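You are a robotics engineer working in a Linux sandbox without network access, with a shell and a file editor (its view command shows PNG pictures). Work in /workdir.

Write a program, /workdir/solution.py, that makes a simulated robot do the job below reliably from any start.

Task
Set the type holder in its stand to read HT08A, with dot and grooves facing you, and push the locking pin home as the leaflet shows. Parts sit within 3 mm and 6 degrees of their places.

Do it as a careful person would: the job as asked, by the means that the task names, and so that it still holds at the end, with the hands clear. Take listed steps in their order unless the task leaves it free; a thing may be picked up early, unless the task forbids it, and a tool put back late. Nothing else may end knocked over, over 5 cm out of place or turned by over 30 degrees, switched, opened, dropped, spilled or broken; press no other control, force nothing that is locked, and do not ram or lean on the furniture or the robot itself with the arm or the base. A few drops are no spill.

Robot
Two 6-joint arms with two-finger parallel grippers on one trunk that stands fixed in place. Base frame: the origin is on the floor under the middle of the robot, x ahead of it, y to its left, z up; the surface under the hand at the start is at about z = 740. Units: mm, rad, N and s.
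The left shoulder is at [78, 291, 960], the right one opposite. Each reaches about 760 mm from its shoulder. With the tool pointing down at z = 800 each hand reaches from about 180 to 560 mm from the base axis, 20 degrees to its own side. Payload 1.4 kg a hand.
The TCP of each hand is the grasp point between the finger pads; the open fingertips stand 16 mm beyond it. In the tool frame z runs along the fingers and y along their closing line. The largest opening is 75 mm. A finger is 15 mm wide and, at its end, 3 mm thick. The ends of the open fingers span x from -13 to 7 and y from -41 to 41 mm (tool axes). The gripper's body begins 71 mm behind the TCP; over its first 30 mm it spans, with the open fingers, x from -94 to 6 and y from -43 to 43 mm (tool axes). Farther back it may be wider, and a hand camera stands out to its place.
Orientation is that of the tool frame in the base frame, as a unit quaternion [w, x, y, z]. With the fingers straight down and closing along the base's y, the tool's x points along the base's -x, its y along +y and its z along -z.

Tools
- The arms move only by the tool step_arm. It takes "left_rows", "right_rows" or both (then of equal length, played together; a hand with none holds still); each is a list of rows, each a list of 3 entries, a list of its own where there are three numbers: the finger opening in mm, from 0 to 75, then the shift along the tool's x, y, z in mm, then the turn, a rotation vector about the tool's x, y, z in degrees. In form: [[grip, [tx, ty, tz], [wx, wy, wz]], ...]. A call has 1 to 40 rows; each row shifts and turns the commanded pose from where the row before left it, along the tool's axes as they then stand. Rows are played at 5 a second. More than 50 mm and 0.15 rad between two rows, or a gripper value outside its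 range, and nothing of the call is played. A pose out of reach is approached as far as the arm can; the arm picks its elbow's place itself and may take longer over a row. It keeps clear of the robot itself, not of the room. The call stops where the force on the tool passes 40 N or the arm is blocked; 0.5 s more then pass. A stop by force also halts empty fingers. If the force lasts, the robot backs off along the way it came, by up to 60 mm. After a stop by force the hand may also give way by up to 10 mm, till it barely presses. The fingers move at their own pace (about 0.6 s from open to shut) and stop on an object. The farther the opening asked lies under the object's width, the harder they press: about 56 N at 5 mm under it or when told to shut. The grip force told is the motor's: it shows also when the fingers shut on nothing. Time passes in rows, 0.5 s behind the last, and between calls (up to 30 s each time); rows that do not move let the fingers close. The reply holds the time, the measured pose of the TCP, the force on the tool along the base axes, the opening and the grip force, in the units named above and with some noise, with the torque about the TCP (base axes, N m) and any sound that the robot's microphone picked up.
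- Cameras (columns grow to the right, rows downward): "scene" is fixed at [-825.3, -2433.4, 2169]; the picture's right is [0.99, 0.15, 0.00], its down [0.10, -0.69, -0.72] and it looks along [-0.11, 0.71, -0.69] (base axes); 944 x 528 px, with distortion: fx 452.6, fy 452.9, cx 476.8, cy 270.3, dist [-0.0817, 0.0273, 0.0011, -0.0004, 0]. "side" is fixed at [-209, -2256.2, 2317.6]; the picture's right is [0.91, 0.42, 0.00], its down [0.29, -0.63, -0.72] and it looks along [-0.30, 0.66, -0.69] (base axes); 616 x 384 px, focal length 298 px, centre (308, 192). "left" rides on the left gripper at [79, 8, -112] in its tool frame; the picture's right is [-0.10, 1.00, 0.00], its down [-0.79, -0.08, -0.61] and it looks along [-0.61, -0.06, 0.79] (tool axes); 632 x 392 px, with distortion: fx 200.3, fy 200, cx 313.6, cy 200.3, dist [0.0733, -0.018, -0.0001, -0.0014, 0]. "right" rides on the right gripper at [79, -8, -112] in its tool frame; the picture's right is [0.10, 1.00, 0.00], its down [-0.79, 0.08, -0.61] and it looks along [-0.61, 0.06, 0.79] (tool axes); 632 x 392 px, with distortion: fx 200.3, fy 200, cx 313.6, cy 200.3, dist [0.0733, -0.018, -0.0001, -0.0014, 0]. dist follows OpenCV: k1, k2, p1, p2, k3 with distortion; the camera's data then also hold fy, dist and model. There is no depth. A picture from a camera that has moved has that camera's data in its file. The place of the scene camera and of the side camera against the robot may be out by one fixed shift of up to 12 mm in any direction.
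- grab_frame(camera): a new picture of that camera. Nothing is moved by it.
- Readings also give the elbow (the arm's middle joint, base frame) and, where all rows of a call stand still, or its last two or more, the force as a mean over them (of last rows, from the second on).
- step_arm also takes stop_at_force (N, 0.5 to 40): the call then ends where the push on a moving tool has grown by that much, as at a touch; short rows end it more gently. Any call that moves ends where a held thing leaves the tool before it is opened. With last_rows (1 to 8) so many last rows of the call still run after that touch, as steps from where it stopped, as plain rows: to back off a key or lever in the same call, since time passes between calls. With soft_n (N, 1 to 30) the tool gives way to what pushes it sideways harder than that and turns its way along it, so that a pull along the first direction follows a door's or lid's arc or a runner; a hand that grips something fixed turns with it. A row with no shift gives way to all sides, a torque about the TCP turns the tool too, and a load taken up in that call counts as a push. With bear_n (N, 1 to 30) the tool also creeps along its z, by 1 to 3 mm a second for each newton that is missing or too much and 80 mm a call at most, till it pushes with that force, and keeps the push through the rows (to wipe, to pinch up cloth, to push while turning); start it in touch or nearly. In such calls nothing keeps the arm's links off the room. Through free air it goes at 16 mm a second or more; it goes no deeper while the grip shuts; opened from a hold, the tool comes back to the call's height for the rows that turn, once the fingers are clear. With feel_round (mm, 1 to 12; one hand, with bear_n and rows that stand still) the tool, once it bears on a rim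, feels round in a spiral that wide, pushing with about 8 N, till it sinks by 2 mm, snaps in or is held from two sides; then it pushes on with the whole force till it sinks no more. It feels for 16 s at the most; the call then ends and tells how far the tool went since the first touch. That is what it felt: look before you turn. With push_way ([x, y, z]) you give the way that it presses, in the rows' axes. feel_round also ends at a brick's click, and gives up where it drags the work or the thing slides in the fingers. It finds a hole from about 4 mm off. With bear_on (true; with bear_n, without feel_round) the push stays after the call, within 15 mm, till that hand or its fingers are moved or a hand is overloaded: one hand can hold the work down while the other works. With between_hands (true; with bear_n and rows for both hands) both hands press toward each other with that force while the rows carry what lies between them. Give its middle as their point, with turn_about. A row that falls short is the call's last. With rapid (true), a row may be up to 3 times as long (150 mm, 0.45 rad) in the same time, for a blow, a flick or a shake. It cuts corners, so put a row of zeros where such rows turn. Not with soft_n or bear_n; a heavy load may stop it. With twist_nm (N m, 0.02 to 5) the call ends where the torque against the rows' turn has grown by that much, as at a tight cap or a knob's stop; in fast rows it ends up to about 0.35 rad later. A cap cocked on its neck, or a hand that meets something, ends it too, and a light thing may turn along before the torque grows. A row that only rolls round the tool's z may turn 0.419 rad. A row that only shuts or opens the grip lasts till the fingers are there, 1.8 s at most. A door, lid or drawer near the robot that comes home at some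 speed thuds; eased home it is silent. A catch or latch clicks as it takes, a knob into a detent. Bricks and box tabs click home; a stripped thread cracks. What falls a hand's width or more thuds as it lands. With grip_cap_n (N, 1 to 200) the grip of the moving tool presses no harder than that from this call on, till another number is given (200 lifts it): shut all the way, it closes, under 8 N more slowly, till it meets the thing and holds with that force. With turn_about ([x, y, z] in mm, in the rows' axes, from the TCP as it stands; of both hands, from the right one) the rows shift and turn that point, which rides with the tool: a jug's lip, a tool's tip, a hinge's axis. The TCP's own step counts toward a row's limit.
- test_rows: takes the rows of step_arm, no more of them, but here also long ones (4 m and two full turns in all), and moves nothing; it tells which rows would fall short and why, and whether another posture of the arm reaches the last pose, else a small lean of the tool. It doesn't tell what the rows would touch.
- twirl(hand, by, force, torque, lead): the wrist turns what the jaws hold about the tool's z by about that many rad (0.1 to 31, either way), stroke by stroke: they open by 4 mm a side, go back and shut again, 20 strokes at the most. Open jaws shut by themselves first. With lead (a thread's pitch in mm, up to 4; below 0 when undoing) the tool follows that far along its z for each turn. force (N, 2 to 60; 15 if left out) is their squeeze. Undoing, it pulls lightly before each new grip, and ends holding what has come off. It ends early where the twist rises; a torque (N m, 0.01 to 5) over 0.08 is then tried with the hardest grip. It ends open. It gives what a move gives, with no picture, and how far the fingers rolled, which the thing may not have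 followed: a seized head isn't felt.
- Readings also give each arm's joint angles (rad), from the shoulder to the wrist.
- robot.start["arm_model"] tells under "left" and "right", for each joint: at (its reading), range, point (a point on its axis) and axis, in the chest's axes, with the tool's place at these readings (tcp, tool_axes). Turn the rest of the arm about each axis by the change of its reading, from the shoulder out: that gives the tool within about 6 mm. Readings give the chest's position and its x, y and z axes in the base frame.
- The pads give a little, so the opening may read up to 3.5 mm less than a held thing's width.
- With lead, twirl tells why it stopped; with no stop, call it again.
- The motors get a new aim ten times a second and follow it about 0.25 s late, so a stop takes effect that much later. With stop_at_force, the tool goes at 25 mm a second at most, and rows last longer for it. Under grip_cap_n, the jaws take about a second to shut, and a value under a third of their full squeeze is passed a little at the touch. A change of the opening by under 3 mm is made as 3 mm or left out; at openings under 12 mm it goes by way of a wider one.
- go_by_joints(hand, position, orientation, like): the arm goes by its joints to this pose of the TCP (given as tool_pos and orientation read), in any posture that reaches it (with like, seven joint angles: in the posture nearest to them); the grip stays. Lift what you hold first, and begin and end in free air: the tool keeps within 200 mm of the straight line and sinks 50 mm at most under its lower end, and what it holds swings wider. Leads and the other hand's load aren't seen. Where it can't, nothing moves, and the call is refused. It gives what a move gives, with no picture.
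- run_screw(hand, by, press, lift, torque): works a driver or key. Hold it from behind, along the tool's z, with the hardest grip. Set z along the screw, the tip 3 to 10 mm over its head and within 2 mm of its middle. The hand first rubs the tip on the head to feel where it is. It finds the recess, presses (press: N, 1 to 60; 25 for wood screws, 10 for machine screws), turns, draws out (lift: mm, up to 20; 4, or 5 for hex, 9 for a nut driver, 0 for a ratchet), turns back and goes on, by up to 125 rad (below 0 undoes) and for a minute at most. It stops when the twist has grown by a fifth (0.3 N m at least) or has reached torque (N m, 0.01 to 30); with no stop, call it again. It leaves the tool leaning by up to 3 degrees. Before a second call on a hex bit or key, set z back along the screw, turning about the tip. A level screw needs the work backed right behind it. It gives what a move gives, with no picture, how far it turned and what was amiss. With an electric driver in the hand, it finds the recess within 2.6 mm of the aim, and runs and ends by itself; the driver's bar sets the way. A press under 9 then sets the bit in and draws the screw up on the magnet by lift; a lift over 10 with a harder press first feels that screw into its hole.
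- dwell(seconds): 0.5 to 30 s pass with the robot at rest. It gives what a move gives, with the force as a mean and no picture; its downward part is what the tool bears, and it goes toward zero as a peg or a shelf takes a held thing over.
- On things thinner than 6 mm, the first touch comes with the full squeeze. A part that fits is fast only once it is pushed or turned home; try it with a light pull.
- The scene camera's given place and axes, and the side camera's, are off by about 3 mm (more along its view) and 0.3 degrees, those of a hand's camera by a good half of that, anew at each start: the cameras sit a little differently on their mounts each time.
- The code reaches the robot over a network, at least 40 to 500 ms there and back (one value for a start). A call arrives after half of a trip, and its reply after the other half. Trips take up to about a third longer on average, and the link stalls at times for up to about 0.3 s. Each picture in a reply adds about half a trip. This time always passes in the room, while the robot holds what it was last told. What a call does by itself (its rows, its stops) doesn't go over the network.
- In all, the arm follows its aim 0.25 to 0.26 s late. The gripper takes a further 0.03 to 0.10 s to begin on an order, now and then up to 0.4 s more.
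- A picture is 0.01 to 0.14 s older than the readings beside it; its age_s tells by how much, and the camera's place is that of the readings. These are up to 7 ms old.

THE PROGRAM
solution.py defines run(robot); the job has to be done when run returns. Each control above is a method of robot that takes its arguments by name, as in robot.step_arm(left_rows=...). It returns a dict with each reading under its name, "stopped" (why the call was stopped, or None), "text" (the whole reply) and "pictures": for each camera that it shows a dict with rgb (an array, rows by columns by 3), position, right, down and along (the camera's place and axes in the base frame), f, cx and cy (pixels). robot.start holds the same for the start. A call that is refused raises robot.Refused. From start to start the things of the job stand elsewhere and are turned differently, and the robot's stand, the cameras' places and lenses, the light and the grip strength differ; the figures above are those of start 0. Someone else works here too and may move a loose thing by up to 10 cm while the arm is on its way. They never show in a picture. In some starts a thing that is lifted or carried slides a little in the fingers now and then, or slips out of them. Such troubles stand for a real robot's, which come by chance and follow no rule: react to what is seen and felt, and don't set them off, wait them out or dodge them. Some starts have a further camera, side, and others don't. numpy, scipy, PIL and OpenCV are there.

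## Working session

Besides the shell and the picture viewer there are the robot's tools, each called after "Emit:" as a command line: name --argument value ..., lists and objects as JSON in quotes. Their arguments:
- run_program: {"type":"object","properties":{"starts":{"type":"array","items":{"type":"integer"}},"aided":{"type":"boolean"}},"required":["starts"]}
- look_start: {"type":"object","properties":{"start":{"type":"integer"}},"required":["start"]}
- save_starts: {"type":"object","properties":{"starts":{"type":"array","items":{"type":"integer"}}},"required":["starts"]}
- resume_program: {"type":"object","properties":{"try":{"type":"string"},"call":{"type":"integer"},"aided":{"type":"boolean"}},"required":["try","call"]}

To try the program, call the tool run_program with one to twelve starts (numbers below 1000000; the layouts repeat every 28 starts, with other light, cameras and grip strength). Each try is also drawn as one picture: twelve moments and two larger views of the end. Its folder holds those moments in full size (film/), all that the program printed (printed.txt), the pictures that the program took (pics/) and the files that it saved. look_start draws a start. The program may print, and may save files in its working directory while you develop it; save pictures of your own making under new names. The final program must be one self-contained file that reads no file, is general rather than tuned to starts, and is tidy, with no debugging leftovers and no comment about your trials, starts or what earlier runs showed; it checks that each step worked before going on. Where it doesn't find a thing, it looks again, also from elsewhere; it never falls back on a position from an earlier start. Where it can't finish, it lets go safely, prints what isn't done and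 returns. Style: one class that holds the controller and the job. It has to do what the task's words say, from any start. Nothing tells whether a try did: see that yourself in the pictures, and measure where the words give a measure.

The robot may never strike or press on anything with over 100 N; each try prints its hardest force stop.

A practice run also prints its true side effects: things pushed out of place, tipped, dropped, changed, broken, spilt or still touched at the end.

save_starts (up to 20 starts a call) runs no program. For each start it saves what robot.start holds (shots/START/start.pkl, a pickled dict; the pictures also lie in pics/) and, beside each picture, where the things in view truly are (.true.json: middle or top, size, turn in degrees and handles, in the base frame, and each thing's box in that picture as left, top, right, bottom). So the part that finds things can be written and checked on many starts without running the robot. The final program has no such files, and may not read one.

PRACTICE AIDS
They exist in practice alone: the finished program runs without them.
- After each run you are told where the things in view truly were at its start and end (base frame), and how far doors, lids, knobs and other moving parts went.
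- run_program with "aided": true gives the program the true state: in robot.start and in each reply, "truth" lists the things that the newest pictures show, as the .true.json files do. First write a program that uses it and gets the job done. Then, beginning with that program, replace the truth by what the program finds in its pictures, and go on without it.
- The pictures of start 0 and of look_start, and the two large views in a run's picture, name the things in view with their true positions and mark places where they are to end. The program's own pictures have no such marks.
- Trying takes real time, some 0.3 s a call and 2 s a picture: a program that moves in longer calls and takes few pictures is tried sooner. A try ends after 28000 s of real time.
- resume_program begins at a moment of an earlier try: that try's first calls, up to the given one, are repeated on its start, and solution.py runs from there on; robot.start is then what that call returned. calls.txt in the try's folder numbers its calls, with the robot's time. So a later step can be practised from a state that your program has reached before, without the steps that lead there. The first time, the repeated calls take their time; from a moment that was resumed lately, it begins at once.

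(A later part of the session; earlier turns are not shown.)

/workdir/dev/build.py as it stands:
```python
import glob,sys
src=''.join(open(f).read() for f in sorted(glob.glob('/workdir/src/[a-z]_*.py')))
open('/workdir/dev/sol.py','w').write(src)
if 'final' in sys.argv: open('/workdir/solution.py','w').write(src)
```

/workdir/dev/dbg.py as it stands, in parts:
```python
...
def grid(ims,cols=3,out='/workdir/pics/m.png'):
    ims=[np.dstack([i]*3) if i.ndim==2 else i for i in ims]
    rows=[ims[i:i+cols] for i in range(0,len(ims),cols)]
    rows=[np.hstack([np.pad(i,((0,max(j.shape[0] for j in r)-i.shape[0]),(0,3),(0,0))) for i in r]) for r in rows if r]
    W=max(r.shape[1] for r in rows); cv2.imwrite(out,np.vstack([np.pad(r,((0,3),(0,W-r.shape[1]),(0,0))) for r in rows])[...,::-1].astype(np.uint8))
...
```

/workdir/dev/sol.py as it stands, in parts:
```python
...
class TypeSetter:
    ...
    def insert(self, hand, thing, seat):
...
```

Emit:
resume_program --try "095_start54" --call 386

```text
start 54: the program ran to its end; ended at 914 s after 94 calls; force stops 0; side effects: none; picture: runs/096_start54/film.png
truly, at the start (base frame, mm): type holder middle [400.0, 300.0, 773.0], turned -164.0 degrees; figure eight type middle [275.0, -57.0, 761.0], turned -56.0 degrees; letter a type middle [262.0, 70.0, 761.0], turned -83.0 degrees; letter h type middle [406.0, 217.0, 761.0], turned -168.0 degrees; figure zero type middle [346.0, -44.0, 761.0], turned 99.0 degrees; letter t type middle [318.0, -164.0, 761.0], turned -82.0 degrees; locking pin middle [429.0, -91.0, 745.0], turned -39.0 degrees; letter v type middle [317.0, 169.0, 767.0], turned -90.0 degrees; letter m type middle [363.0, 123.0, 767.0], turned -90.0 degrees; letter x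 type middle [317.0, 77.0, 767.0], turned -90.0 degrees; type block middle [340.0, 100.0, 748.0], turned -90.0 degrees; holder block middle [500.0, 200.0, 759.0], turned -90.0 degrees; pin rest middle [388.0, -161.0, 752.0], turned -120.0 degrees; medium collet middle [315.0, -265.0, 760.0], turned -90.0 degrees; chuck body middle [405.0, -268.0, 779.0], turned -90.0 degrees; small collet middle [315.0, -330.0, 760.0], turned -90.0 degrees
truly, at the end (base frame, mm): type holder middle [470.0, 51.0, 784.0], turned -89.0 degrees; figure eight type middle [470.0, 34.0, 818.0], turned -89.0 degrees; letter a type middle [470.0, 16.0, 818.0], turned -89.0 degrees; letter h type middle [469.0, 85.0, 818.0], turned -90.0 degrees; figure zero type middle [470.0, 51.0, 818.0], turned -90.0 degrees; letter t type middle [470.0, 68.0, 818.0], turned -90.0 degrees; locking pin middle [463.0, 39.0, 805.0], turned -90.0 degrees; large collet middle [315.0, -395.0, 760.0], turned -90.0 degrees; small collet middle [315.0, -330.0, 760.0], turned -90.0 degrees; chuck body middle [405.0, -268.0, 779.0], turned -90.0 degrees; medium collet middle [315.0, -265.0, 760.0], turned -90.0 degrees; knurled nut middle [320.0, -475.0, 752.0], turned -90.0 degrees; chuck body middle [475.0, -268.0, 779.0], turned -90.0 degrees; chuck block middle [475.0, -268.0, 755.0], turned -90.0 degrees; letter m type middle [363.0, 123.0, 767.0], turned -90.0 degrees; chuck body middle [545.0, -268.0, 779.0], turned -90.0 degrees
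```

```bash
cd /workdir; ./L 54 | grep -v push | cut -c1-170 | head -50
```

```text
runs/096_start54
[386 t745] == CK pin
[400 t767]   find pin [435.31 -13.7  756.92] [-23.92  85.16 156.15] unread 0
[400 t767] == CK pin
[400 t767] plan pin right c33.3 o21 [-32.   -0.    3.5] x[ 0.9 -0.   0.5] z[ 0.5 -0.  -0.9] rest [ 260.   -151.98  747.66] [  0.   -2.9 -90. ]
[402 t785]   place [0.0 0.5 2.1 -0.0 -0.3 -0.0] a0.40 n130 [2.8 0.5 -0.1 0.1 -0.0 -0.4]
[404 t787]   place [0.0 0.0 0.0 0.0 0.0 0.0] a0.43 n130 [0.1 -0.2 -0.5 0.2 0.0 -0.9]
[412 t798]   down False -3.5 [-2.8, -1.9, 1.0]
[417 t809]   ONE VIEW
[417 t809]   grip w3.6 a0.44 anch 0.00 slip [-2.0 0.3 2.5 -0.0 -0.4 0.0] corr [-0.1 0.1 -0.4 -0.2 -0.1 -0.3]
[420 t817]   down True -3.1 [-0.6, -3.2, 2.4]
[424 t823] == CK pin
[424 t823] plan pin right c9.2 o30 [12. -0.  4.] x[ 0.9 -0.  -0.5] z[-0.5  0.  -0.9] low [0.0 0.0 0.0]
[426 t830]   place [-0.8 -0.5 -0.6 0.3 -0.1 -0.0] a0.64 n128 [-0.8 4.1 -0.2 -0.1 -0.0 0.3]
[428 t832]   place [-1.6 -0.3 -0.3 0.0 0.2 0.2] a0.67 n126 [-0.2 0.6 -0.4 -0.1 -0.0 -0.0]
[434 t840]   down False -3.0 [-1.3, -0.1, 2.7]
[445 t857]   grip w12.2 a0.49 anch 0.71 0.57 0.70 slip [-2.0 0.8 -0.9 -0.1 0.1 -0.1] corr [-0.1 1.5 -1.5 0.3 -0.2 0.0]
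[450 t864]   grip w12.2 a0.46 anch 0.71 0.60 slip [-1.2 -1.2 0.1 -0.2 -0.4 -0.4] corr [1.1 2.2 -1.0 0.2 -0.2 0.4]
[462 t881]   grip w12.2 a0.58 anch 0.73 0.68 slip [0.9 0.3 -0.4 0.1 -0.2 0.2] corr [0.2 1.7 -1.5 0.1 0.0 0.2]
[462 t881]   bore True calls 10 [-0.2 0.3 -16.8]
[472 t898]   drive calls 8 [-1.8 -1.0 -93.1]
[479 t909]   seat a0.75 [0.57, 0.62] [0.2 0.4 -0.5 0.7 0.0 0.3] 
[480 t914] end 77
```

Emit:
resume_program --try "095_start54" --call 342

```text
start 54: the program ran to its end; ended at 868 s after 109 calls; force stops 0; side effects: none; picture: runs/097_start54/film.png
truly, at the start (base frame, mm): type holder middle [400.0, 300.0, 773.0], turned -164.0 degrees; figure eight type middle [275.0, -57.0, 761.0], turned -56.0 degrees; letter a type middle [262.0, 70.0, 761.0], turned -83.0 degrees; letter h type middle [406.0, 217.0, 761.0], turned -168.0 degrees; figure zero type middle [346.0, -44.0, 761.0], turned 99.0 degrees; letter t type middle [318.0, -164.0, 761.0], turned -82.0 degrees; locking pin middle [429.0, -91.0, 745.0], turned -39.0 degrees; letter v type middle [317.0, 169.0, 767.0], turned -90.0 degrees; letter m type middle [363.0, 123.0, 767.0], turned -90.0 degrees; letter x type middle [317.0, 77.0, 767.0], turned -90.0 degrees; type block middle [340.0, 100.0, 748.0], turned -90.0 degrees; holder block middle [500.0, 200.0, 759.0], turned -90.0 degrees; pin rest middle [388.0, -161.0, 752.0], turned -120.0 degrees; medium collet middle [315.0, -265.0, 760.0], turned -90.0 degrees; chuck body middle [405.0, -268.0, 779.0], turned -90.0 degrees; small collet middle [315.0, -330.0, 760.0], turned -90.0 degrees
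truly, at the end (base frame, mm): type holder middle [470.0, 51.0, 784.0], turned -90.0 degrees; figure eight type middle [469.0, 34.0, 818.0], turned -90.0 degrees; letter a type middle [470.0, 17.0, 818.0], turned -90.0 degrees; letter h type middle [470.0, 85.0, 818.0], turned -91.0 degrees; figure zero type middle [470.0, 51.0, 818.0], turned -91.0 degrees; letter t type middle [470.0, 68.0, 818.0], turned -91.0 degrees; locking pin middle [462.0, 40.0, 805.0], turned -91.0 degrees; large collet middle [315.0, -395.0, 760.0], turned -90.0 degrees; small collet middle [315.0, -330.0, 760.0], turned -90.0 degrees; chuck body middle [405.0, -268.0, 779.0], turned -90.0 degrees; medium collet middle [315.0, -265.0, 760.0], turned -90.0 degrees; knurled nut middle [320.0, -475.0, 752.0], turned -90.0 degrees; letter v type middle [317.0, 169.0, 767.0], turned -90.0 degrees; chuck body middle [475.0, -268.0, 779.0], turned -90.0 degrees; chuck block middle [475.0, -268.0, 755.0], turned -90.0 degrees; letter m type middle [363.0, 123.0, 767.0], turned -90.0 degrees
```

```bash
cd /workdir; ./L 54 | grep -v push | cut -c1-170 | head -30; python3 - <<'EOF'
import sys; sys.path.insert(0,'dev')
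from dbg import *
F=sorted(glob.glob('runs/097_start54/*_grip.png'))[:1]+sorted(glob.glob('runs/096_start54/*_grip.png'))[1:4:2]
grid([cv2.resize(cv2.imread(n)[...,::-1],None,fx=.75,fy=.75,interpolation=cv2.INTER_AREA) for n in F],1)
EOF
```

```text
runs/097_start54
[342 t670] == CK pin
[342 t670] plan pin right c3.9 oinf [10.69  0.11  6.54] x[-0.9 -0.   0.5] z[-0.5 -0.  -0.9] low [0.0 0.0 0.0]
[348 t687]   grip w12.5 a0.35 anch 0.49 0.59 slip [4.4 0.1 -7.8 0.5 26.8 -2.0] corr [-0.4 -1.3 -1.4 -0.1 -0.0 -0.2]
[349 t691] == CK pin
[349 t691] plan pin right c17.5 oinf [10.96 -0.4   2.83] x[-1.  0.  0.] z[-0. -0. -1.] rest [288.47 -88.47 747.66] [  0.   -2.9 -45. ]
[355 t707]   grip w12.5 a0.53 anch 0.00 0.00 slip [-0.0 -0.3 -2.8 -0.0 -0.2 0.4] corr [0.1 -1.2 -0.7 0.2 -0.0 -0.0]
[358 t713]   down True 0.3 [0.2, -1.3, 10.6]
[362 t719] == CK pin
[362 t719] plan pin right c9.5 o30 [12. -0.  4.] x[ 0.9 -0.  -0.5] z[-0.5  0.  -0.9] low [0.0 0.0 0.0]
[364 t730]   place [-0.3 -0.1 -0.3 -0.1 -0.0 0.1] a0.70 n128 [-2.5 -0.5 -0.2 -0.1 -0.1 0.7]
[366 t732]   place [-1.8 0.6 -0.1 -0.0 0.1 0.3] a0.69 n126 [0.5 -0.2 -0.2 -0.1 -0.1 0.2]
[372 t740]   down True 0.1 [-0.6, -0.3, 2.5]
[381 t757]   grip w12.2 a0.52 anch 0.73 0.63 slip [-0.8 -0.3 1.5 0.4 0.8 0.6] corr [0.5 1.1 -1.0 0.0 -0.1 0.2]
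[386 t763]   grip w12.2 a0.49 anch 0.65 0.58 slip [0.2 0.3 0.4 -0.3 -0.8 -0.4] corr [-0.1 1.1 -0.8 -0.4 -0.2 0.0]
[410 t798]   bore False calls 22 [-1.4 -1.1 2.8]
[411 t800] !! the pin didn't go in
[412 t802] == CK pin
[412 t802] plan pin right c4.2 oinf [13.5   0.09  5.24] x[ 0.9  0.  -0.5] z[-0.5 -0.  -0.9] low [0.0 0.0 0.0]
[417 t812]   grip w12.2 a0.53 anch 0.54 0.58 slip [1.8 -0.2 -0.6 -0.8 -1.3 -1.5] corr [-1.9 1.6 0.0 0.2 -0.1 0.6]
[420 t814]   grip w12.2 a0.47 anch 0.50 0.60 slip [0.0 0.1 0.1 0.2 -0.0 0.4] corr [-0.5 -1.0 -0.0 -0.0 -0.2 -0.2]
[430 t830]   grip w12.2 a0.56 anch 0.62 0.68 slip [-1.1 1.2 0.1 0.5 1.0 0.9] corr [-0.7 -0.3 -1.9 -0.2 -0.4 0.0]
[430 t830]   bore True calls 8 [0.4 0.1 -20.7]
[443 t850]   drive calls 11 [-1.2 0.1 -95.0]
[450 t862]   seat a0.56 [0.52, 0.57] [-0.2 0.7 -0.7 0.1 0.0 0.4] 
[451 t868] end 92
```

View /workdir/pics/m.png

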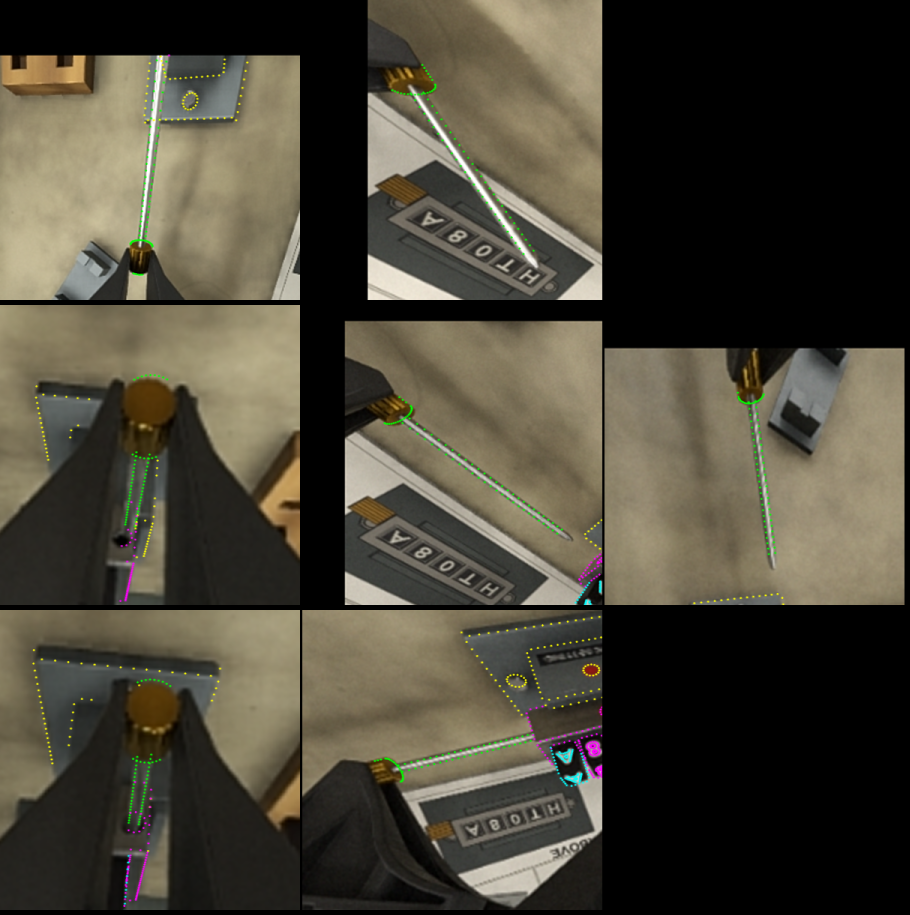

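```bash
cd /workdir && ls && python3 dev/build.py && cat solution.py | head -30 && cat dev/todo.py && wc -l src/*.py
```

```text
E
L
S
dev
mont.py
pics
runs
shots
solution.py
src
start0
summ.py
import sys
sys.path.insert(0,'/workdir/dev')
from exp import run
j.work()
   206 src/a_geom.py
   203 src/b_cam.py
   129 src/c_hand.py
   291 src/d_shape.py
   299 src/e_room.py
   163 src/f_read.py
   160 src/g_hold.py
   348 src/m_ctrl.py
   166 src/n_find.py
   139 src/p_plan.py
   450 src/q_job.py
  2554 total
```

Emit:
run_program --starts '[58,59,60,61]'

```text
start 58: the program ran to its end; ended at 780 s after 409 calls; force stops 0; side effects: none; picture: runs/098_start58/film.png
truly, at the start (base frame, mm): type holder middle [479.0, 191.0, 773.0], turned 12.0 degrees; figure eight type middle [427.0, 322.0, 761.0], turned 86.0 degrees; letter a type middle [579.0, 93.0, 761.0], turned -157.0 degrees; letter h type middle [412.0, -34.0, 761.0], turned -109.0 degrees; figure zero type middle [345.0, 25.0, 761.0], turned -19.0 degrees; letter t type middle [476.0, 355.0, 761.0], turned -162.0 degrees; locking pin middle [542.0, -121.0, 745.0], turned 169.0 degrees; letter x type middle [317.0, 127.0, 767.0], turned -90.0 degrees; letter m type middle [363.0, 173.0, 767.0], turned -90.0 degrees; letter v type middle [317.0, 219.0, 767.0], turned -90.0 degrees; type block middle [340.0, 150.0, 748.0], turned -90.0 degrees; medium collet middle [315.0, -215.0, 760.0], turned -90.0 degrees; chuck body middle [405.0, -218.0, 779.0], turned -90.0 degrees; holder block middle [500.0, 250.0, 759.0], turned -90.0 degrees; pin rest middle [462.0, -90.0, 752.0], turned -88.0 degrees; small collet middle [315.0, -280.0, 760.0], turned -90.0 degrees
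truly, at the end (base frame, mm): type holder middle [470.0, 101.0, 784.0], turned -90.0 degrees; figure eight type middle [470.0, 84.0, 818.0], turned -91.0 degrees; letter a type middle [470.0, 67.0, 818.0], turned -90.0 degrees; letter h type middle [470.0, 134.0, 818.0], turned -90.0 degrees; figure zero type middle [470.0, 101.0, 818.0], turned -91.0 degrees; letter t type middle [470.0, 118.0, 818.0], turned -91.0 degrees; locking pin middle [463.0, 89.0, 805.0], turned -90.0 degrees; large collet middle [315.0, -345.0, 760.0], turned -90.0 degrees; knurled nut middle [320.0, -425.0, 752.0], turned -90.0 degrees; small collet middle [315.0, -280.0, 760.0], turned -90.0 degrees; letter v type middle [317.0, 219.0, 767.0], turned -90.0 degrees; medium collet middle [315.0, -215.0, 760.0], turned -90.0 degrees; chuck body middle [405.0, -218.0, 779.0], turned -90.0 degrees; letter m type middle [363.0, 173.0, 767.0], turned -90.0 degrees; letter x type middle [317.0, 127.0, 767.0], turned -90.0 degrees; type block middle [340.0, 150.0, 748.0], turned -90.0 degrees

start 59: the program ran to its end; ended at 843 s after 421 calls; force stops 0; side effects: none; picture: runs/098_start59/film.png
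truly, at the start (base frame, mm): type holder middle [529.0, -64.0, 753.0], turned -164.0 degrees; figure eight type middle [425.0, 176.0, 761.0], turned -149.0 degrees; letter a type middle [237.0, 75.0, 761.0], turned -122.0 degrees; letter h type middle [467.0, -162.0, 761.0], turned -128.0 degrees; figure zero type middle [311.0, -3.0, 761.0], turned -44.0 degrees; letter t type middle [411.0, 254.0, 761.0], turned -173.0 degrees; locking pin middle [413.0, -54.0, 745.0], turned 121.0 degrees; letter v type middle [317.0, 169.0, 767.0], turned -90.0 degrees; letter x type middle [317.0, 77.0, 767.0], turned -90.0 degrees; letter m type middle [363.0, 123.0, 767.0], turned -90.0 degrees; type block middle [340.0, 100.0, 748.0], turned -90.0 degrees; pin rest middle [350.0, -95.0, 752.0], turned -90.0 degrees; medium collet middle [315.0, -265.0, 760.0], turned -90.0 degrees; chuck body middle [405.0, -268.0, 779.0], turned -90.0 degrees; small collet middle [315.0, -330.0, 760.0], turned -90.0 degrees; chuck body middle [475.0, -268.0, 779.0], turned -90.0 degrees
truly, at the end (base frame, mm): type holder middle [470.0, 51.0, 784.0], turned -90.0 degrees; figure eight type middle [470.0, 34.0, 818.0], turned -90.0 degrees; letter a type middle [469.0, 17.0, 818.0], turned -90.0 degrees; letter h type middle [470.0, 85.0, 818.0], turned -91.0 degrees; figure zero type middle [470.0, 51.0, 818.0], turned -89.0 degrees; letter t type middle [470.0, 68.0, 818.0], turned -90.0 degrees; locking pin middle [462.0, 40.0, 805.0], turned -90.0 degrees; large collet middle [315.0, -395.0, 760.0], turned -90.0 degrees; small collet middle [315.0, -330.0, 760.0], turned -90.0 degrees; medium collet middle [315.0, -265.0, 760.0], turned -90.0 degrees; chuck body middle [405.0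, -268.0, 779.0], turned -90.0 degrees; knurled nut middle [320.0, -475.0, 752.0], turned -90.0 degrees; chuck body middle [475.0, -268.0, 779.0], turned -90.0 degrees; letter v type middle [317.0, 169.0, 767.0], turned -90.0 degrees; chuck block middle [475.0, -268.0, 755.0], turned -90.0 degrees; letter m type middle [363.0, 123.0, 767.0], turned -90.0 degrees

start 60: the program ran to its end; ended at 1195 s after 516 calls; force stops 0; side effects: none; picture: runs/098_start60/film.png
truly, at the start (base frame, mm): type holder middle [495.0, 139.0, 769.0], turned -1.0 degrees; figure eight type middle [408.0, 163.0, 761.0], turned -159.0 degrees; letter a type middle [367.0, 309.0, 761.0], turned 154.0 degrees; letter h type middle [402.0, 39.0, 761.0], turned 37.0 degrees; figure zero type middle [248.0, -55.0, 761.0], turned 136.0 degrees; letter t type middle [303.0, 220.0, 761.0], turned -42.0 degrees; locking pin middle [483.0, -65.0, 745.0], turned -171.0 degrees; letter v type middle [317.0, 169.0, 767.0], turned -90.0 degrees; pin rest middle [350.0, -95.0, 752.0], turned -90.0 degrees; letter m type middle [363.0, 123.0, 767.0], turned -90.0 degrees; letter x type middle [317.0, 77.0, 767.0], turned -90.0 degrees; type block middle [340.0, 100.0, 748.0], turned -90.0 degrees; medium collet middle [315.0, -265.0, 760.0], turned -90.0 degrees; chuck body middle [405.0, -268.0, 779.0], turned -90.0 degrees; holder block middle [500.0, 201.0, 759.0], turned -91.0 degrees; small collet middle [315.0, -330.0, 760.0], turned -90.0 degrees
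truly, at the end (base frame, mm): type holder middle [470.0, 51.0, 784.0], turned -90.0 degrees; figure eight type middle [470.0, 33.0, 818.0], turned -91.0 degrees; letter a type middle [470.0, 17.0, 818.0], turned -91.0 degrees; letter h type middle [470.0, 85.0, 818.0], turned -90.0 degrees; figure zero type middle [470.0, 51.0, 818.0], turned -91.0 degrees; letter t type middle [470.0, 68.0, 818.0], turned -91.0 degrees; locking pin middle [463.0, 39.0, 805.0], turned -90.0 degrees; large collet middle [315.0, -395.0, 760.0], turned -90.0 degrees; small collet middle [315.0, -330.0, 760.0], turned -90.0 degrees; medium collet middle [315.0, -265.0, 760.0], turned -90.0 degrees; chuck body middle [405.0, -268.0, 779.0], turned -90.0 degrees; knurled nut middle [320.0, -475.0, 752.0], turned -90.0 degrees; letter v type middle [317.0, 169.0, 767.0], turned -90.0 degrees; chuck body middle [475.0, -268.0, 779.0], turned -90.0 degrees; chuck block middle [475.0, -268.0, 755.0], turned -90.0 degrees; letter m type middle [363.0, 123.0, 767.0], turned -90.0 degrees

start 61: the program ran to its end; ended at 911 s after 421 calls; force stops 0; side effects: none; picture: runs/098_start61/film.png
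truly, at the start (base frame, mm): type holder middle [496.0, 148.0, 781.0], turned 147.0 degrees; figure eight type middle [266.0, -8.0, 761.0], turned 128.0 degrees; letter a type middle [433.0, 235.0, 761.0], turned 125.0 degrees; letter h type middle [502.0, -73.0, 761.0], turned -180.0 degrees; figure zero type middle [332.0, -164.0, 761.0], turned 109.0 degrees; letter t type middle [464.0, -3.0, 761.0], turned 90.0 degrees; locking pin middle [416.0, -113.0, 745.0], turned 46.0 degrees; letter v type middle [317.0, 219.0, 767.0], turned -90.0 degrees; letter m type middle [363.0, 173.0, 767.0], turned -90.0 degrees; letter x type middle [317.0, 127.0, 767.0], turned -90.0 degrees; knurled nut middle [320.0, -425.0, 752.0], turned -90.0 degrees; large collet middle [315.0, -345.0, 760.0], turned -90.0 degrees; type block middle [340.0, 150.0, 748.0], turned -90.0 degrees; small collet middle [315.0, -280.0, 760.0], turned -90.0 degrees; holder block middle [500.0, 250.0, 759.0], turned -90.0 degrees; medium collet middle [315.0, -215.0, 760.0], turned -90.0 degrees
truly, at the end (base frame, mm): type holder middle [470.0, 101.0, 784.0], turned -90.0 degrees; figure eight type middle [470.0, 84.0, 818.0], turned -90.0 degrees; letter a type middle [470.0, 67.0, 818.0], turned -90.0 degrees; letter h type middle [470.0, 135.0, 818.0], turned -90.0 degrees; figure zero type middle [470.0, 101.0, 818.0], turned -90.0 degrees; letter t type middle [470.0, 117.0, 818.0], turned -90.0 degrees; locking pin middle [463.0, 89.0, 805.0], turned -90.0 degrees; large collet middle [315.0, -345.0, 760.0], turned -90.0 degrees; knurled nut middle [320.0, -425.0, 752.0], turned -90.0 degrees; small collet middle [315.0, -280.0, 760.0], turned -90.0 degrees; letter v type middle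 [317.0, 219.0, 767.0], turned -90.0 degrees; chuck body middle [405.0, -218.0, 779.0], turned -90.0 degrees; medium collet middle [315.0, -215.0, 760.0], turned -90.0 degrees; letter m type middle [363.0, 173.0, 767.0], turned -90.0 degrees; chuck body middle [475.0, -218.0, 779.0], turned -90.0 degrees; type block middle [340.0, 150.0, 748.0], turned -90.0 degrees
```

```bash
cd /workdir && ./E 58 59 60 61; for s in 58 59 60 61; do echo == $s; ./L $s 'bore|Trouble|trouble|mishap' | cut -c1-150 | tail -20; done
```

```text
58: 1 The holder reads HT08A and is locked.; 0 exc
59: 1 The holder reads HT08A and is locked.; 0 exc
60: 1 The holder reads HT08A and is locked.;1 the type A is not where it was; 0 exc
61: 1 The holder reads HT08A and is locked.; 0 exc
== 58
runs/098_start58
[391 t747]   bore True calls 7 [-1.2 0.2 -17.9]
== 59
runs/098_start59
[403 t809]   bore True calls 11 [0.6 1.1 -17.5]
== 60
runs/098_start60
[499 t1156]   bore True calls 5 [-1.1 0.8 -17.3]
== 61
runs/098_start61
[403 t875]   bore True calls 11 [-1.4 0.5 -18.2]
```

Emit:
run_program --starts '[62,63,64,65]'

```text
start 62: the program ran to its end; ended at 1149 s after 506 calls; force stops 2, the hardest at 46 N; side effects: none; picture: runs/099_start62/film.png
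truly, at the start (base frame, mm): type holder middle [499.0, 287.0, 773.0], turned -123.0 degrees; figure eight type middle [327.0, -25.0, 761.0], turned -159.0 degrees; letter a type middle [433.0, 144.0, 747.0], turned -177.0 degrees; letter h type middle [201.0, -5.0, 761.0], turned 40.0 degrees; figure zero type middle [380.0, -48.0, 761.0], turned 103.0 degrees; letter t type middle [520.0, -16.0, 761.0], turned 25.0 degrees; locking pin middle [369.0, 150.0, 745.0], turned 78.0 degrees; large collet middle [265.0, -395.0, 760.0], turned -90.0 degrees; small collet middle [265.0, -330.0, 760.0], turned -90.0 degrees; knurled nut middle [270.0, -475.0, 752.0], turned -90.0 degrees; chuck body middle [355.0, -268.0, 779.0], turned -90.0 degrees; medium collet middle [265.0, -265.0, 760.0], turned -90.0 degrees; letter v type middle [267.0, 169.0, 767.0], turned -90.0 degrees; chuck body middle [425.0, -268.0, 779.0], turned -90.0 degrees; letter m type middle [313.0, 123.0, 767.0], turned -90.0 degrees; chuck block middle [425.0, -268.0, 755.0], turned -90.0 degrees
truly, at the end (base frame, mm): type holder middle [420.0, 51.0, 784.0], turned -90.0 degrees; figure eight type middle [420.0, 34.0, 818.0], turned -91.0 degrees; letter a type middle [420.0, 17.0, 818.0], turned -91.0 degrees; letter h type middle [420.0, 85.0, 818.0], turned -92.0 degrees; figure zero type middle [420.0, 51.0, 818.0], turned -91.0 degrees; letter t type middle [420.0, 68.0, 818.0], turned -91.0 degrees; locking pin middle [413.0, 39.0, 805.0], turned -90.0 degrees; large collet middle [265.0, -395.0, 760.0], turned -90.0 degrees; small collet middle [265.0, -330.0, 760.0], turned -90.0 degrees; chuck body middle [355.0, -268.0, 779.0], turned -90.0 degrees; medium collet middle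 [265.0, -265.0, 760.0], turned -90.0 degrees; knurled nut middle [270.0, -475.0, 752.0], turned -90.0 degrees; chuck body middle [425.0, -268.0, 779.0], turned -90.0 degrees; letter v type middle [267.0, 169.0, 767.0], turned -90.0 degrees; chuck block middle [425.0, -268.0, 755.0], turned -90.0 degrees; chuck body middle [495.0, -268.0, 779.0], turned -90.0 degrees

start 63: the program ran to its end; ended at 1199 s after 615 calls; force stops 0; side effects: none; picture: runs/099_start63/film.png
truly, at the start (base frame, mm): type holder middle [494.0, 80.0, 758.0], turned 48.0 degrees; figure eight type middle [521.0, 254.0, 761.0], turned 82.0 degrees; letter a type middle [508.0, 294.0, 761.0], turned -108.0 degrees; letter h type middle [510.0, 181.0, 747.0], turned 88.0 degrees; figure zero type middle [346.0, 123.0, 761.0], turned 161.0 degrees; letter t type middle [366.0, 315.0, 761.0], turned 8.0 degrees; locking pin middle [372.0, 11.0, 745.0], turned -72.0 degrees; letter x type middle [415.0, 178.0, 767.0], turned -94.0 degrees; letter v type middle [416.0, 270.0, 767.0], turned -91.0 degrees; medium collet middle [415.0, -165.0, 760.0], turned -90.0 degrees; letter m type middle [462.0, 223.0, 767.0], turned -91.0 degrees; type block middle [438.0, 201.0, 748.0], turned -91.0 degrees; pin rest middle [450.0, 5.0, 752.0], turned -90.0 degrees; small collet middle [415.0, -230.0, 760.0], turned -90.0 degrees; chuck body middle [505.0, -168.0, 779.0], turned -90.0 degrees; large collet middle [415.0, -295.0, 760.0], turned -90.0 degrees
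truly, at the end (base frame, mm): type holder middle [570.0, 151.0, 784.0], turned -90.0 degrees; figure eight type middle [569.0, 133.0, 818.0], turned -90.0 degrees; letter a type middle [569.0, 117.0, 818.0], turned -90.0 degrees; letter h type middle [570.0, 184.0, 818.0], turned -90.0 degrees; figure zero type middle [570.0, 151.0, 818.0], turned -90.0 degrees; letter t type middle [570.0, 167.0, 818.0], turned -90.0 degrees; locking pin middle [562.0, 140.0, 805.0], turned -90.0 degrees; knurled nut middle [420.0, -375.0, 752.0], turned -90.0 degrees; large collet middle [415.0, -295.0, 760.0], turned -90.0 degrees; letter v type middle [416.0, 270.0, 767.0], turned -91.0 degrees; small collet middle [415.0, -230.0, 760.0], turned -90.0 degrees; letter x type middle [415.0, 178.0, 767.0], turned -94.0 degrees; letter m type middle [462.0, 224.0, 767.0], turned -90.0 degrees; type block middle [438.0, 201.0, 748.0], turned -91.0 degrees; medium collet middle [415.0, -165.0, 760.0], turned -90.0 degrees; chuck body middle [505.0, -168.0, 779.0], turned -90.0 degrees

start 64: the program ran to its end; ended at 979 s after 461 calls; force stops 0; side effects: none; picture: runs/099_start64/film.png
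truly, at the start (base frame, mm): type holder middle [492.0, 332.0, 773.0], turned 169.0 degrees; figure eight type middle [583.0, 167.0, 747.0], turned -179.0 degrees; letter a type middle [485.0, -152.0, 761.0], turned -39.0 degrees; letter h type middle [466.0, -38.0, 761.0], turned -68.0 degrees; figure zero type middle [605.0, 185.0, 761.0], turned -119.0 degrees; letter t type middle [511.0, 162.0, 769.0], turned -125.0 degrees; locking pin middle [395.0, 71.0, 759.0], turned 80.0 degrees; letter v type middle [383.0, 226.0, 767.0], turned -99.0 degrees; pin rest middle [400.0, -45.0, 752.0], turned -90.0 degrees; letter x type middle [368.0, 135.0, 767.0], turned -99.0 degrees; letter m type middle [421.0, 173.0, 767.0], turned -99.0 degrees; type block middle [395.0, 154.0, 748.0], turned -99.0 degrees; medium collet middle [365.0, -215.0, 760.0], turned -90.0 degrees; chuck body middle [455.0, -218.0, 779.0], turned -90.0 degrees; small collet middle [365.0, -280.0, 760.0], turned -90.0 degrees; holder block middle [550.0, 250.0, 759.0], turned -90.0 degrees
truly, at the end (base frame, mm): type holder middle [520.0, 101.0, 784.0], turned -90.0 degrees; figure eight type middle [520.0, 84.0, 818.0], turned -90.0 degrees; letter a type middle [520.0, 67.0, 818.0], turned -90.0 degrees; letter h type middle [520.0, 135.0, 818.0], turned -90.0 degrees; figure zero type middle [519.0, 101.0, 818.0], turned -90.0 degrees; letter t type middle [520.0, 117.0, 818.0], turned -90.0 degrees; locking pin middle [513.0, 89.0, 805.0], turned -90.0 degrees; large collet middle [365.0, -345.0, 760.0], turned -90.0 degrees; knurled nut middle [370.0, -425.0, 752.0], turned -90.0 degrees; small collet middle [365.0, -280.0, 760.0], turned -90.0 degrees; letter v type middle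 [383.0, 226.0, 767.0], turned -99.0 degrees; medium collet middle [365.0, -215.0, 760.0], turned -90.0 degrees; chuck body middle [455.0, -218.0, 779.0], turned -90.0 degrees; letter m type middle [421.0, 173.0, 767.0], turned -99.0 degrees; letter x type middle [368.0, 135.0, 767.0], turned -99.0 degrees; type block middle [395.0, 154.0, 748.0], turned -99.0 degrees

start 65: the program ran to its end; ended at 861 s after 458 calls; force stops 0; side effects: none; picture: runs/099_start65/film.png
truly, at the start (base frame, mm): type holder middle [585.0, 57.0, 773.0], turned 51.0 degrees; figure eight type middle [327.0, -11.0, 761.0], turned -52.0 degrees; letter a type middle [470.0, 218.0, 761.0], turned -74.0 degrees; letter h type middle [415.0, -121.0, 761.0], turned -100.0 degrees; figure zero type middle [436.0, 321.0, 761.0], turned -59.0 degrees; letter t type middle [630.0, 192.0, 761.0], turned 34.0 degrees; locking pin middle [366.0, 203.0, 757.0], turned -164.0 degrees; large collet middle [365.0, -345.0, 760.0], turned -90.0 degrees; knurled nut middle [370.0, -425.0, 752.0], turned -90.0 degrees; small collet middle [365.0, -280.0, 760.0], turned -90.0 degrees; letter v type middle [296.0, 180.0, 767.0], turned -73.0 degrees; medium collet middle [365.0, -215.0, 760.0], turned -90.0 degrees; letter m type middle [353.0, 150.0, 767.0], turned -73.0 degrees; chuck body middle [455.0, -218.0, 779.0], turned -90.0 degrees; letter x type middle [323.0, 92.0, 767.0], turned -73.0 degrees; type block middle [338.0, 121.0, 748.0], turned -73.0 degrees
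truly, at the end (base frame, mm): type holder middle [520.0, 101.0, 784.0], turned -90.0 degrees; figure eight type middle [520.0, 84.0, 818.0], turned -90.0 degrees; letter a type middle [520.0, 67.0, 818.0], turned -90.0 degrees; letter h type middle [520.0, 135.0, 818.0], turned -90.0 degrees; figure zero type middle [520.0, 101.0, 818.0], turned -91.0 degrees; letter t type middle [520.0, 118.0, 818.0], turned -90.0 degrees; locking pin middle [512.0, 90.0, 805.0], turned -90.0 degrees; large collet middle [365.0, -345.0, 760.0], turned -90.0 degrees; knurled nut middle [370.0, -425.0, 752.0], turned -90.0 degrees; small collet middle [365.0, -280.0, 760.0], turned -90.0 degrees; letter v type middle [296.0, 180.0, 767.0], turned -73.0 degrees; medium collet middle [365.0, -215.0, 760.0], turned -90.0 degrees; letter m type middle [353.0, 150.0, 767.0], turned -73.0 degrees; chuck body middle [455.0, -218.0, 779.0], turned -90.0 degrees; type block middle [338.0, 121.0, 748.0], turned -73.0 degrees; letter x type middle [323.0, 92.0, 767.0], turned -73.0 degrees
```

```bash
cd /workdir && ./E 62 63 64 65; for s in 62 63 64 65; do echo == $s; ./L $s 'bore|stopped|STOP' | cut -c1-200 | tail -20; done; grep -n -i 'force' runs/099_start62/calls.txt | grep -i -v stop_at | head
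```

```text
62: 1 The holder reads HT08A and is locked.;2 the left arm stopped short: out of reach;2 the left arm stopped short: the force on the tool passed its limit at ;1 the left arm stopped short: the held thing left the tool; the commande;1 the type 0 is not in the grip; 0 exc
63: 1 The holder reads HT08A and is locked.;1 the pin didn't go in; 0 exc
64: 1 The holder reads HT08A and is locked.; 0 exc
65: 1 The holder reads HT08A and is locked.;1 the type T is not where it was; 0 exc
== 62
runs/099_start62
[128 t288] !! the left arm stopped short: out of reach
[135 t307] !! the left arm stopped short: out of reach
[217 t502] PLAY [382.29 -51.36 862.27] [178.99   9.82  97.3 ] stopped in row 8 (left hand): the held thing left the tool; the commanded pose is now the measured one [] [166.44
[217 t502] !! the left arm stopped short: stopped in row 8 (left hand): the held thing left the tool; the commanded pose is now the measured one
[423 t982] PLAY [240.1  233.52 747.04] [-179.84   10.35   87.84] stopped in row 5 (left hand): the force on the tool passed its limit at 45 N (the readings are from after the 
[423 t982] !! the left arm stopped short: stopped in row 5 (left hand): the force on the tool passed its limit at 45 N (the readings are from after the stop); the commanded po
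[438 t1016] PLAY [238.27 250.14 747.61] [-179.66   18.16   88.51] stopped in row 5 (left hand): the force on the tool passed its limit at 46 N (the readings are from after the
[438 t1016] !! the left arm stopped short: stopped in row 5 (left hand): the force on the tool passed its limit at 46 N (the readings are from after the stop); the commanded p
[488 t1114]   bore True calls 7 [-1.1 0.1 -18.2]
== 63
runs/099_start63
[517 t1018]   bore False calls 27 [-6.4 -2.3 -21.1]
[594 t1158]   bore True calls 21 [-1.3 -0.2 -15.5]
== 64
runs/099_start64
[443 t939]   bore True calls 21 [-2.4 -0.3 -19.3]
== 65
runs/099_start65
[440 t826]   bore True calls 26 [0.5 0.7 -14.4]
```

Emit:
run_program --starts '[66,67,68,69]'

```text
start 66: the program ran to its end; ended at 1211 s after 560 calls; force stops 0; side effects: none; picture: runs/100_start66/film.png
truly, at the start (base frame, mm): type holder middle [490.0, 65.0, 773.0], turned -157.0 degrees; figure eight type middle [198.0, -28.0, 761.0], turned -60.0 degrees; letter a type middle [515.0, 204.0, 761.0], turned 20.0 degrees; letter h type middle [349.0, -209.0, 761.0], turned 57.0 degrees; figure zero type middle [417.0, -139.0, 761.0], turned -155.0 degrees; letter t type middle [231.0, -48.0, 761.0], turned 0.0 degrees; locking pin middle [358.0, 90.0, 759.0], turned -178.0 degrees; letter x type middle [293.0, 129.0, 767.0], turned -88.0 degrees; letter m type middle [337.0, 177.0, 767.0], turned -88.0 degrees; letter v type middle [289.0, 221.0, 767.0], turned -88.0 degrees; type block middle [315.0, 153.0, 748.0], turned -88.0 degrees; pin rest middle [300.0, -95.0, 752.0], turned -90.0 degrees; chuck body middle [355.0, -268.0, 779.0], turned -90.0 degrees; holder block middle [450.0, 200.0, 759.0], turned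 -90.0 degrees; medium collet middle [265.0, -265.0, 760.0], turned -90.0 degrees; chuck body middle [425.0, -268.0, 779.0], turned -90.0 degrees
truly, at the end (base frame, mm): type holder middle [420.0, 50.0, 784.0], turned -90.0 degrees; figure eight type middle [198.0, -28.0, 761.0], turned -60.0 degrees; letter a type middle [515.0, 204.0, 761.0], turned 20.0 degrees; letter h type middle [419.0, 83.0, 818.0], turned -90.0 degrees; figure zero type middle [417.0, -139.0, 761.0], turned -155.0 degrees; letter t type middle [419.0, 67.0, 818.0], turned -90.0 degrees; locking pin middle [517.0, -49.0, 745.0], turned -136.0 degrees; large collet middle [265.0, -395.0, 760.0], turned -90.0 degrees; small collet middle [265.0, -330.0, 760.0], turned -90.0 degrees; chuck body middle [355.0, -268.0, 779.0], turned -90.0 degrees; medium collet middle [265.0, -265.0, 760.0], turned -90.0 degrees; knurled nut middle [270.0, -475.0, 752.0], turned -90.0 degrees; letter v type middle [296.0, 200.0, 767.0], turned -85.0 degrees; chuck body middle [425.0, -268.0, 779.0], turned -90.0 degrees; chuck block middle [425.0, -268.0, 755.0], turned -90.0 degrees; letter m type middle [345.0, 157.0, 767.0], turned -86.0 degrees

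start 67: the program ran to its end; ended at 796 s after 399 calls; force stops 0; side effects: none; picture: runs/100_start67/film.png
truly, at the start (base frame, mm): type holder middle [246.0, 131.0, 773.0], turned -101.0 degrees; figure eight type middle [392.0, 35.0, 761.0], turned 123.0 degrees; letter a type middle [576.0, 87.0, 761.0], turned 143.0 degrees; letter h type middle [309.0, 288.0, 761.0], turned 126.0 degrees; figure zero type middle [440.0, 230.0, 761.0], turned -141.0 degrees; letter t type middle [549.0, 4.0, 761.0], turned -138.0 degrees; locking pin middle [281.0, -115.0, 745.0], turned -4.0 degrees; letter v type middle [317.0, 219.0, 767.0], turned -90.0 degrees; letter m type middle [363.0, 173.0, 767.0], turned -90.0 degrees; letter x type middle [317.0, 127.0, 767.0], turned -90.0 degrees; type block middle [340.0, 150.0, 748.0], turned -90.0 degrees; holder block middle [500.0, 250.0, 759.0], turned -90.0 degrees; pin rest middle [350.0, -45.0, 752.0], turned -90.0 degrees; medium collet middle [315.0, -215.0, 760.0], turned -90.0 degrees; chuck body middle [405.0, -218.0, 779.0], turned -90.0 degrees; small collet middle [315.0, -280.0, 760.0], turned -90.0 degrees
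truly, at the end (base frame, mm): type holder middle [470.0, 101.0, 784.0], turned -89.0 degrees; figure eight type middle [470.0, 84.0, 818.0], turned -89.0 degrees; letter a type middle [471.0, 66.0, 818.0], turned -89.0 degrees; letter h type middle [470.0, 135.0, 818.0], turned -89.0 degrees; figure zero type middle [470.0, 100.0, 818.0], turned -89.0 degrees; letter t type middle [470.0, 118.0, 818.0], turned -89.0 degrees; locking pin middle [463.0, 90.0, 805.0], turned -89.0 degrees; large collet middle [315.0, -345.0, 760.0], turned -90.0 degrees; knurled nut middle [320.0, -425.0, 752.0], turned -90.0 degrees; small collet middle [315.0, -280.0, 760.0], turned -90.0 degrees; letter v type middle [317.0, 219.0, 767.0], turned -90.0 degrees; medium collet middle [315.0, -215.0, 760.0], turned -90.0 degrees; chuck body middle [405.0, -218.0, 779.0], turned -90.0 degrees; letter m type middle [363.0, 173.0, 767.0], turned -90.0 degrees; chuck body middle [475.0, -218.0, 779.0], turned -90.0 degrees; letter x type middle [317.0, 127.0, 767.0], turned -90.0 degrees

start 68: the program ran to its end; ended at 1296 s after 627 calls; force stops 0; side effects: none; picture: runs/100_start68/film.png
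truly, at the start (base frame, mm): type holder middle [476.0, 131.0, 773.0], turned 76.0 degrees; figure eight type middle [573.0, -98.0, 761.0], turned 38.0 degrees; letter a type middle [306.0, 62.0, 761.0], turned -70.0 degrees; letter h type middle [346.0, -47.0, 761.0], turned -171.0 degrees; figure zero type middle [413.0, -14.0, 761.0], turned 162.0 degrees; letter t type middle [494.0, -57.0, 761.0], turned -123.0 degrees; locking pin middle [354.0, -210.0, 745.0], turned -145.0 degrees; letter x type middle [367.0, 77.0, 767.0], turned -90.0 degrees; pin rest middle [381.0, -133.0, 752.0], turned -80.0 degrees; letter v type middle [367.0, 169.0, 767.0], turned -90.0 degrees; medium collet middle [365.0, -265.0, 760.0], turned -90.0 degrees; letter m type middle [413.0, 123.0, 767.0], turned -90.0 degrees; type block middle [390.0, 100.0, 748.0], turned -90.0 degrees; chuck body middle [455.0, -268.0, 779.0], turned -90.0 degrees; small collet middle [365.0, -330.0, 760.0], turned -90.0 degrees; chuck body middle [525.0, -268.0, 779.0], turned -90.0 degrees
truly, at the end (base frame, mm): type holder middle [520.0, 50.0, 784.0], turned -90.0 degrees; figure eight type middle [519.0, 34.0, 818.0], turned -90.0 degrees; letter a type middle [520.0, 17.0, 818.0], turned -91.0 degrees; letter h type middle [520.0, 84.0, 818.0], turned -90.0 degrees; figure zero type middle [519.0, 51.0, 818.0], turned -90.0 degrees; letter t type middle [520.0, 68.0, 818.0], turned -90.0 degrees; locking pin middle [512.0, 39.0, 805.0], turned -90.0 degrees; large collet middle [365.0, -395.0, 760.0], turned -90.0 degrees; small collet middle [365.0, -330.0, 760.0], turned -90.0 degrees; medium collet middle [365.0, -265.0, 760.0], turned -90.0 degrees; knurled nut middle [370.0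, -475.0, 752.0], turned -90.0 degrees; chuck body middle [455.0, -268.0, 779.0], turned -90.0 degrees; letter v type middle [367.0, 169.0, 767.0], turned -90.0 degrees; chuck body middle [525.0, -268.0, 779.0], turned -90.0 degrees; chuck block middle [525.0, -268.0, 755.0], turned -90.0 degrees; letter m type middle [413.0, 123.0, 767.0], turned -90.0 degrees

start 69: the program ran to its end; ended at 1352 s after 546 calls; force stops 0; side effects: type zero on the floor; picture: runs/100_start69/film.png
truly, at the start (base frame, mm): type holder middle [481.0, 222.0, 773.0], turned 60.0 degrees; figure eight type middle [446.0, 295.0, 761.0], turned 14.0 degrees; letter a type middle [374.0, 245.0, 761.0], turned -81.0 degrees; letter h type middle [472.0, -67.0, 761.0], turned -46.0 degrees; figure zero type middle [298.0, 29.0, 761.0], turned 75.0 degrees; letter t type middle [457.0, 33.0, 761.0], turned 129.0 degrees; locking pin middle [430.0, -185.0, 745.0], turned 4.0 degrees; letter v type middle [367.0, 169.0, 767.0], turned -90.0 degrees; letter m type middle [413.0, 123.0, 767.0], turned -90.0 degrees; letter x type middle [367.0, 77.0, 767.0], turned -90.0 degrees; type block middle [390.0, 100.0, 748.0], turned -90.0 degrees; pin rest middle [400.0, -95.0, 752.0], turned -90.0 degrees; holder block middle [550.0, 200.0, 759.0], turned -90.0 degrees; medium collet middle [365.0, -265.0, 760.0], turned -90.0 degrees; chuck body middle [455.0, -268.0, 779.0], turned -90.0 degrees; small collet middle [365.0, -330.0, 760.0], turned -90.0 degrees
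truly, at the end (base frame, mm): type holder middle [520.0, 50.0, 784.0], turned -90.0 degrees; figure eight type middle [446.0, 295.0, 761.0], turned 14.0 degrees; letter a type middle [374.0, 245.0, 761.0], turned -81.0 degrees; letter h type middle [520.0, 84.0, 818.0], turned -90.0 degrees; letter t type middle [519.0, 67.0, 818.0], turned -90.0 degrees; locking pin middle [430.0, -185.0, 745.0], turned 4.0 degrees; large collet middle [365.0, -395.0, 760.0], turned -90.0 degrees; small collet middle [365.0, -330.0, 760.0], turned -90.0 degrees; medium collet middle [365.0, -265.0, 760.0], turned -90.0 degrees; knurled nut middle [370.0, -475.0, 752.0], turned -90.0 degrees; chuck body middle [455.0, -268.0, 779.0], turned -90.0 degrees; letter v type middle [367.0, 169.0, 767.0], turned -90.0 degrees; chuck body middle [525.0, -268.0, 779.0], turned -90.0 degrees; letter m type middle [413.0, 123.0, 767.0], turned -90.0 degrees; chuck block middle [525.0, -268.0, 755.0], turned -90.0 degrees; letter x type middle [367.0, 77.0, 767.0], turned -90.0 degrees
```

```bash
cd /workdir && ./E 66 67 68 69; cat runs/100_start66/printed.txt | tail -20; cat runs/100_start69/printed.txt | tail; cat S; cat L
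```

```text
66: 1 Not in place: type 0, type 8, type A, pin; 0 exc
67: 1 The holder reads HT08A and is locked.; 0 exc
68: 1 The holder reads HT08A and is locked.;1 the left arm stopped short: the held thing left the tool; the commande;1 the right arm stopped short: the held thing left the tool; the command;1 the type 8 didn't go in;1 the type 8 is not in the grip;1 the type 8 is not where it was;1 the type H is not in the grip; 0 exc
69: 1 Not in place: type 0, type 8, type A, pin;2 the left arm stopped short: the held thing left the tool; the commande;1 the type 0 is not in the grip;1 the type T is not in the grip; 0 exc
#!/bin/bash
# summary of a run: S start [lines]
./L $1 'stock|!!|rest|NONE|False|find|inspect|end|Error' | cut -c1-${3:-125} | sed -E 's/\] x\[.*\] z\[[^]]*\]/]/' | awk '{k=$0; sub(/^\[[^]]*\]/,"",k); if(c[k]++<1) print}' | head -${2:-22}
#!/bin/bash
# L start [regex] [run]
cd /workdir; d=$(ls -d runs/${3:-}*_start$1 | tail -1); echo $d; cut -c1-175 $d/log.txt | grep -v '^ *[~^]*$' | grep -E "${2:-.}"
```

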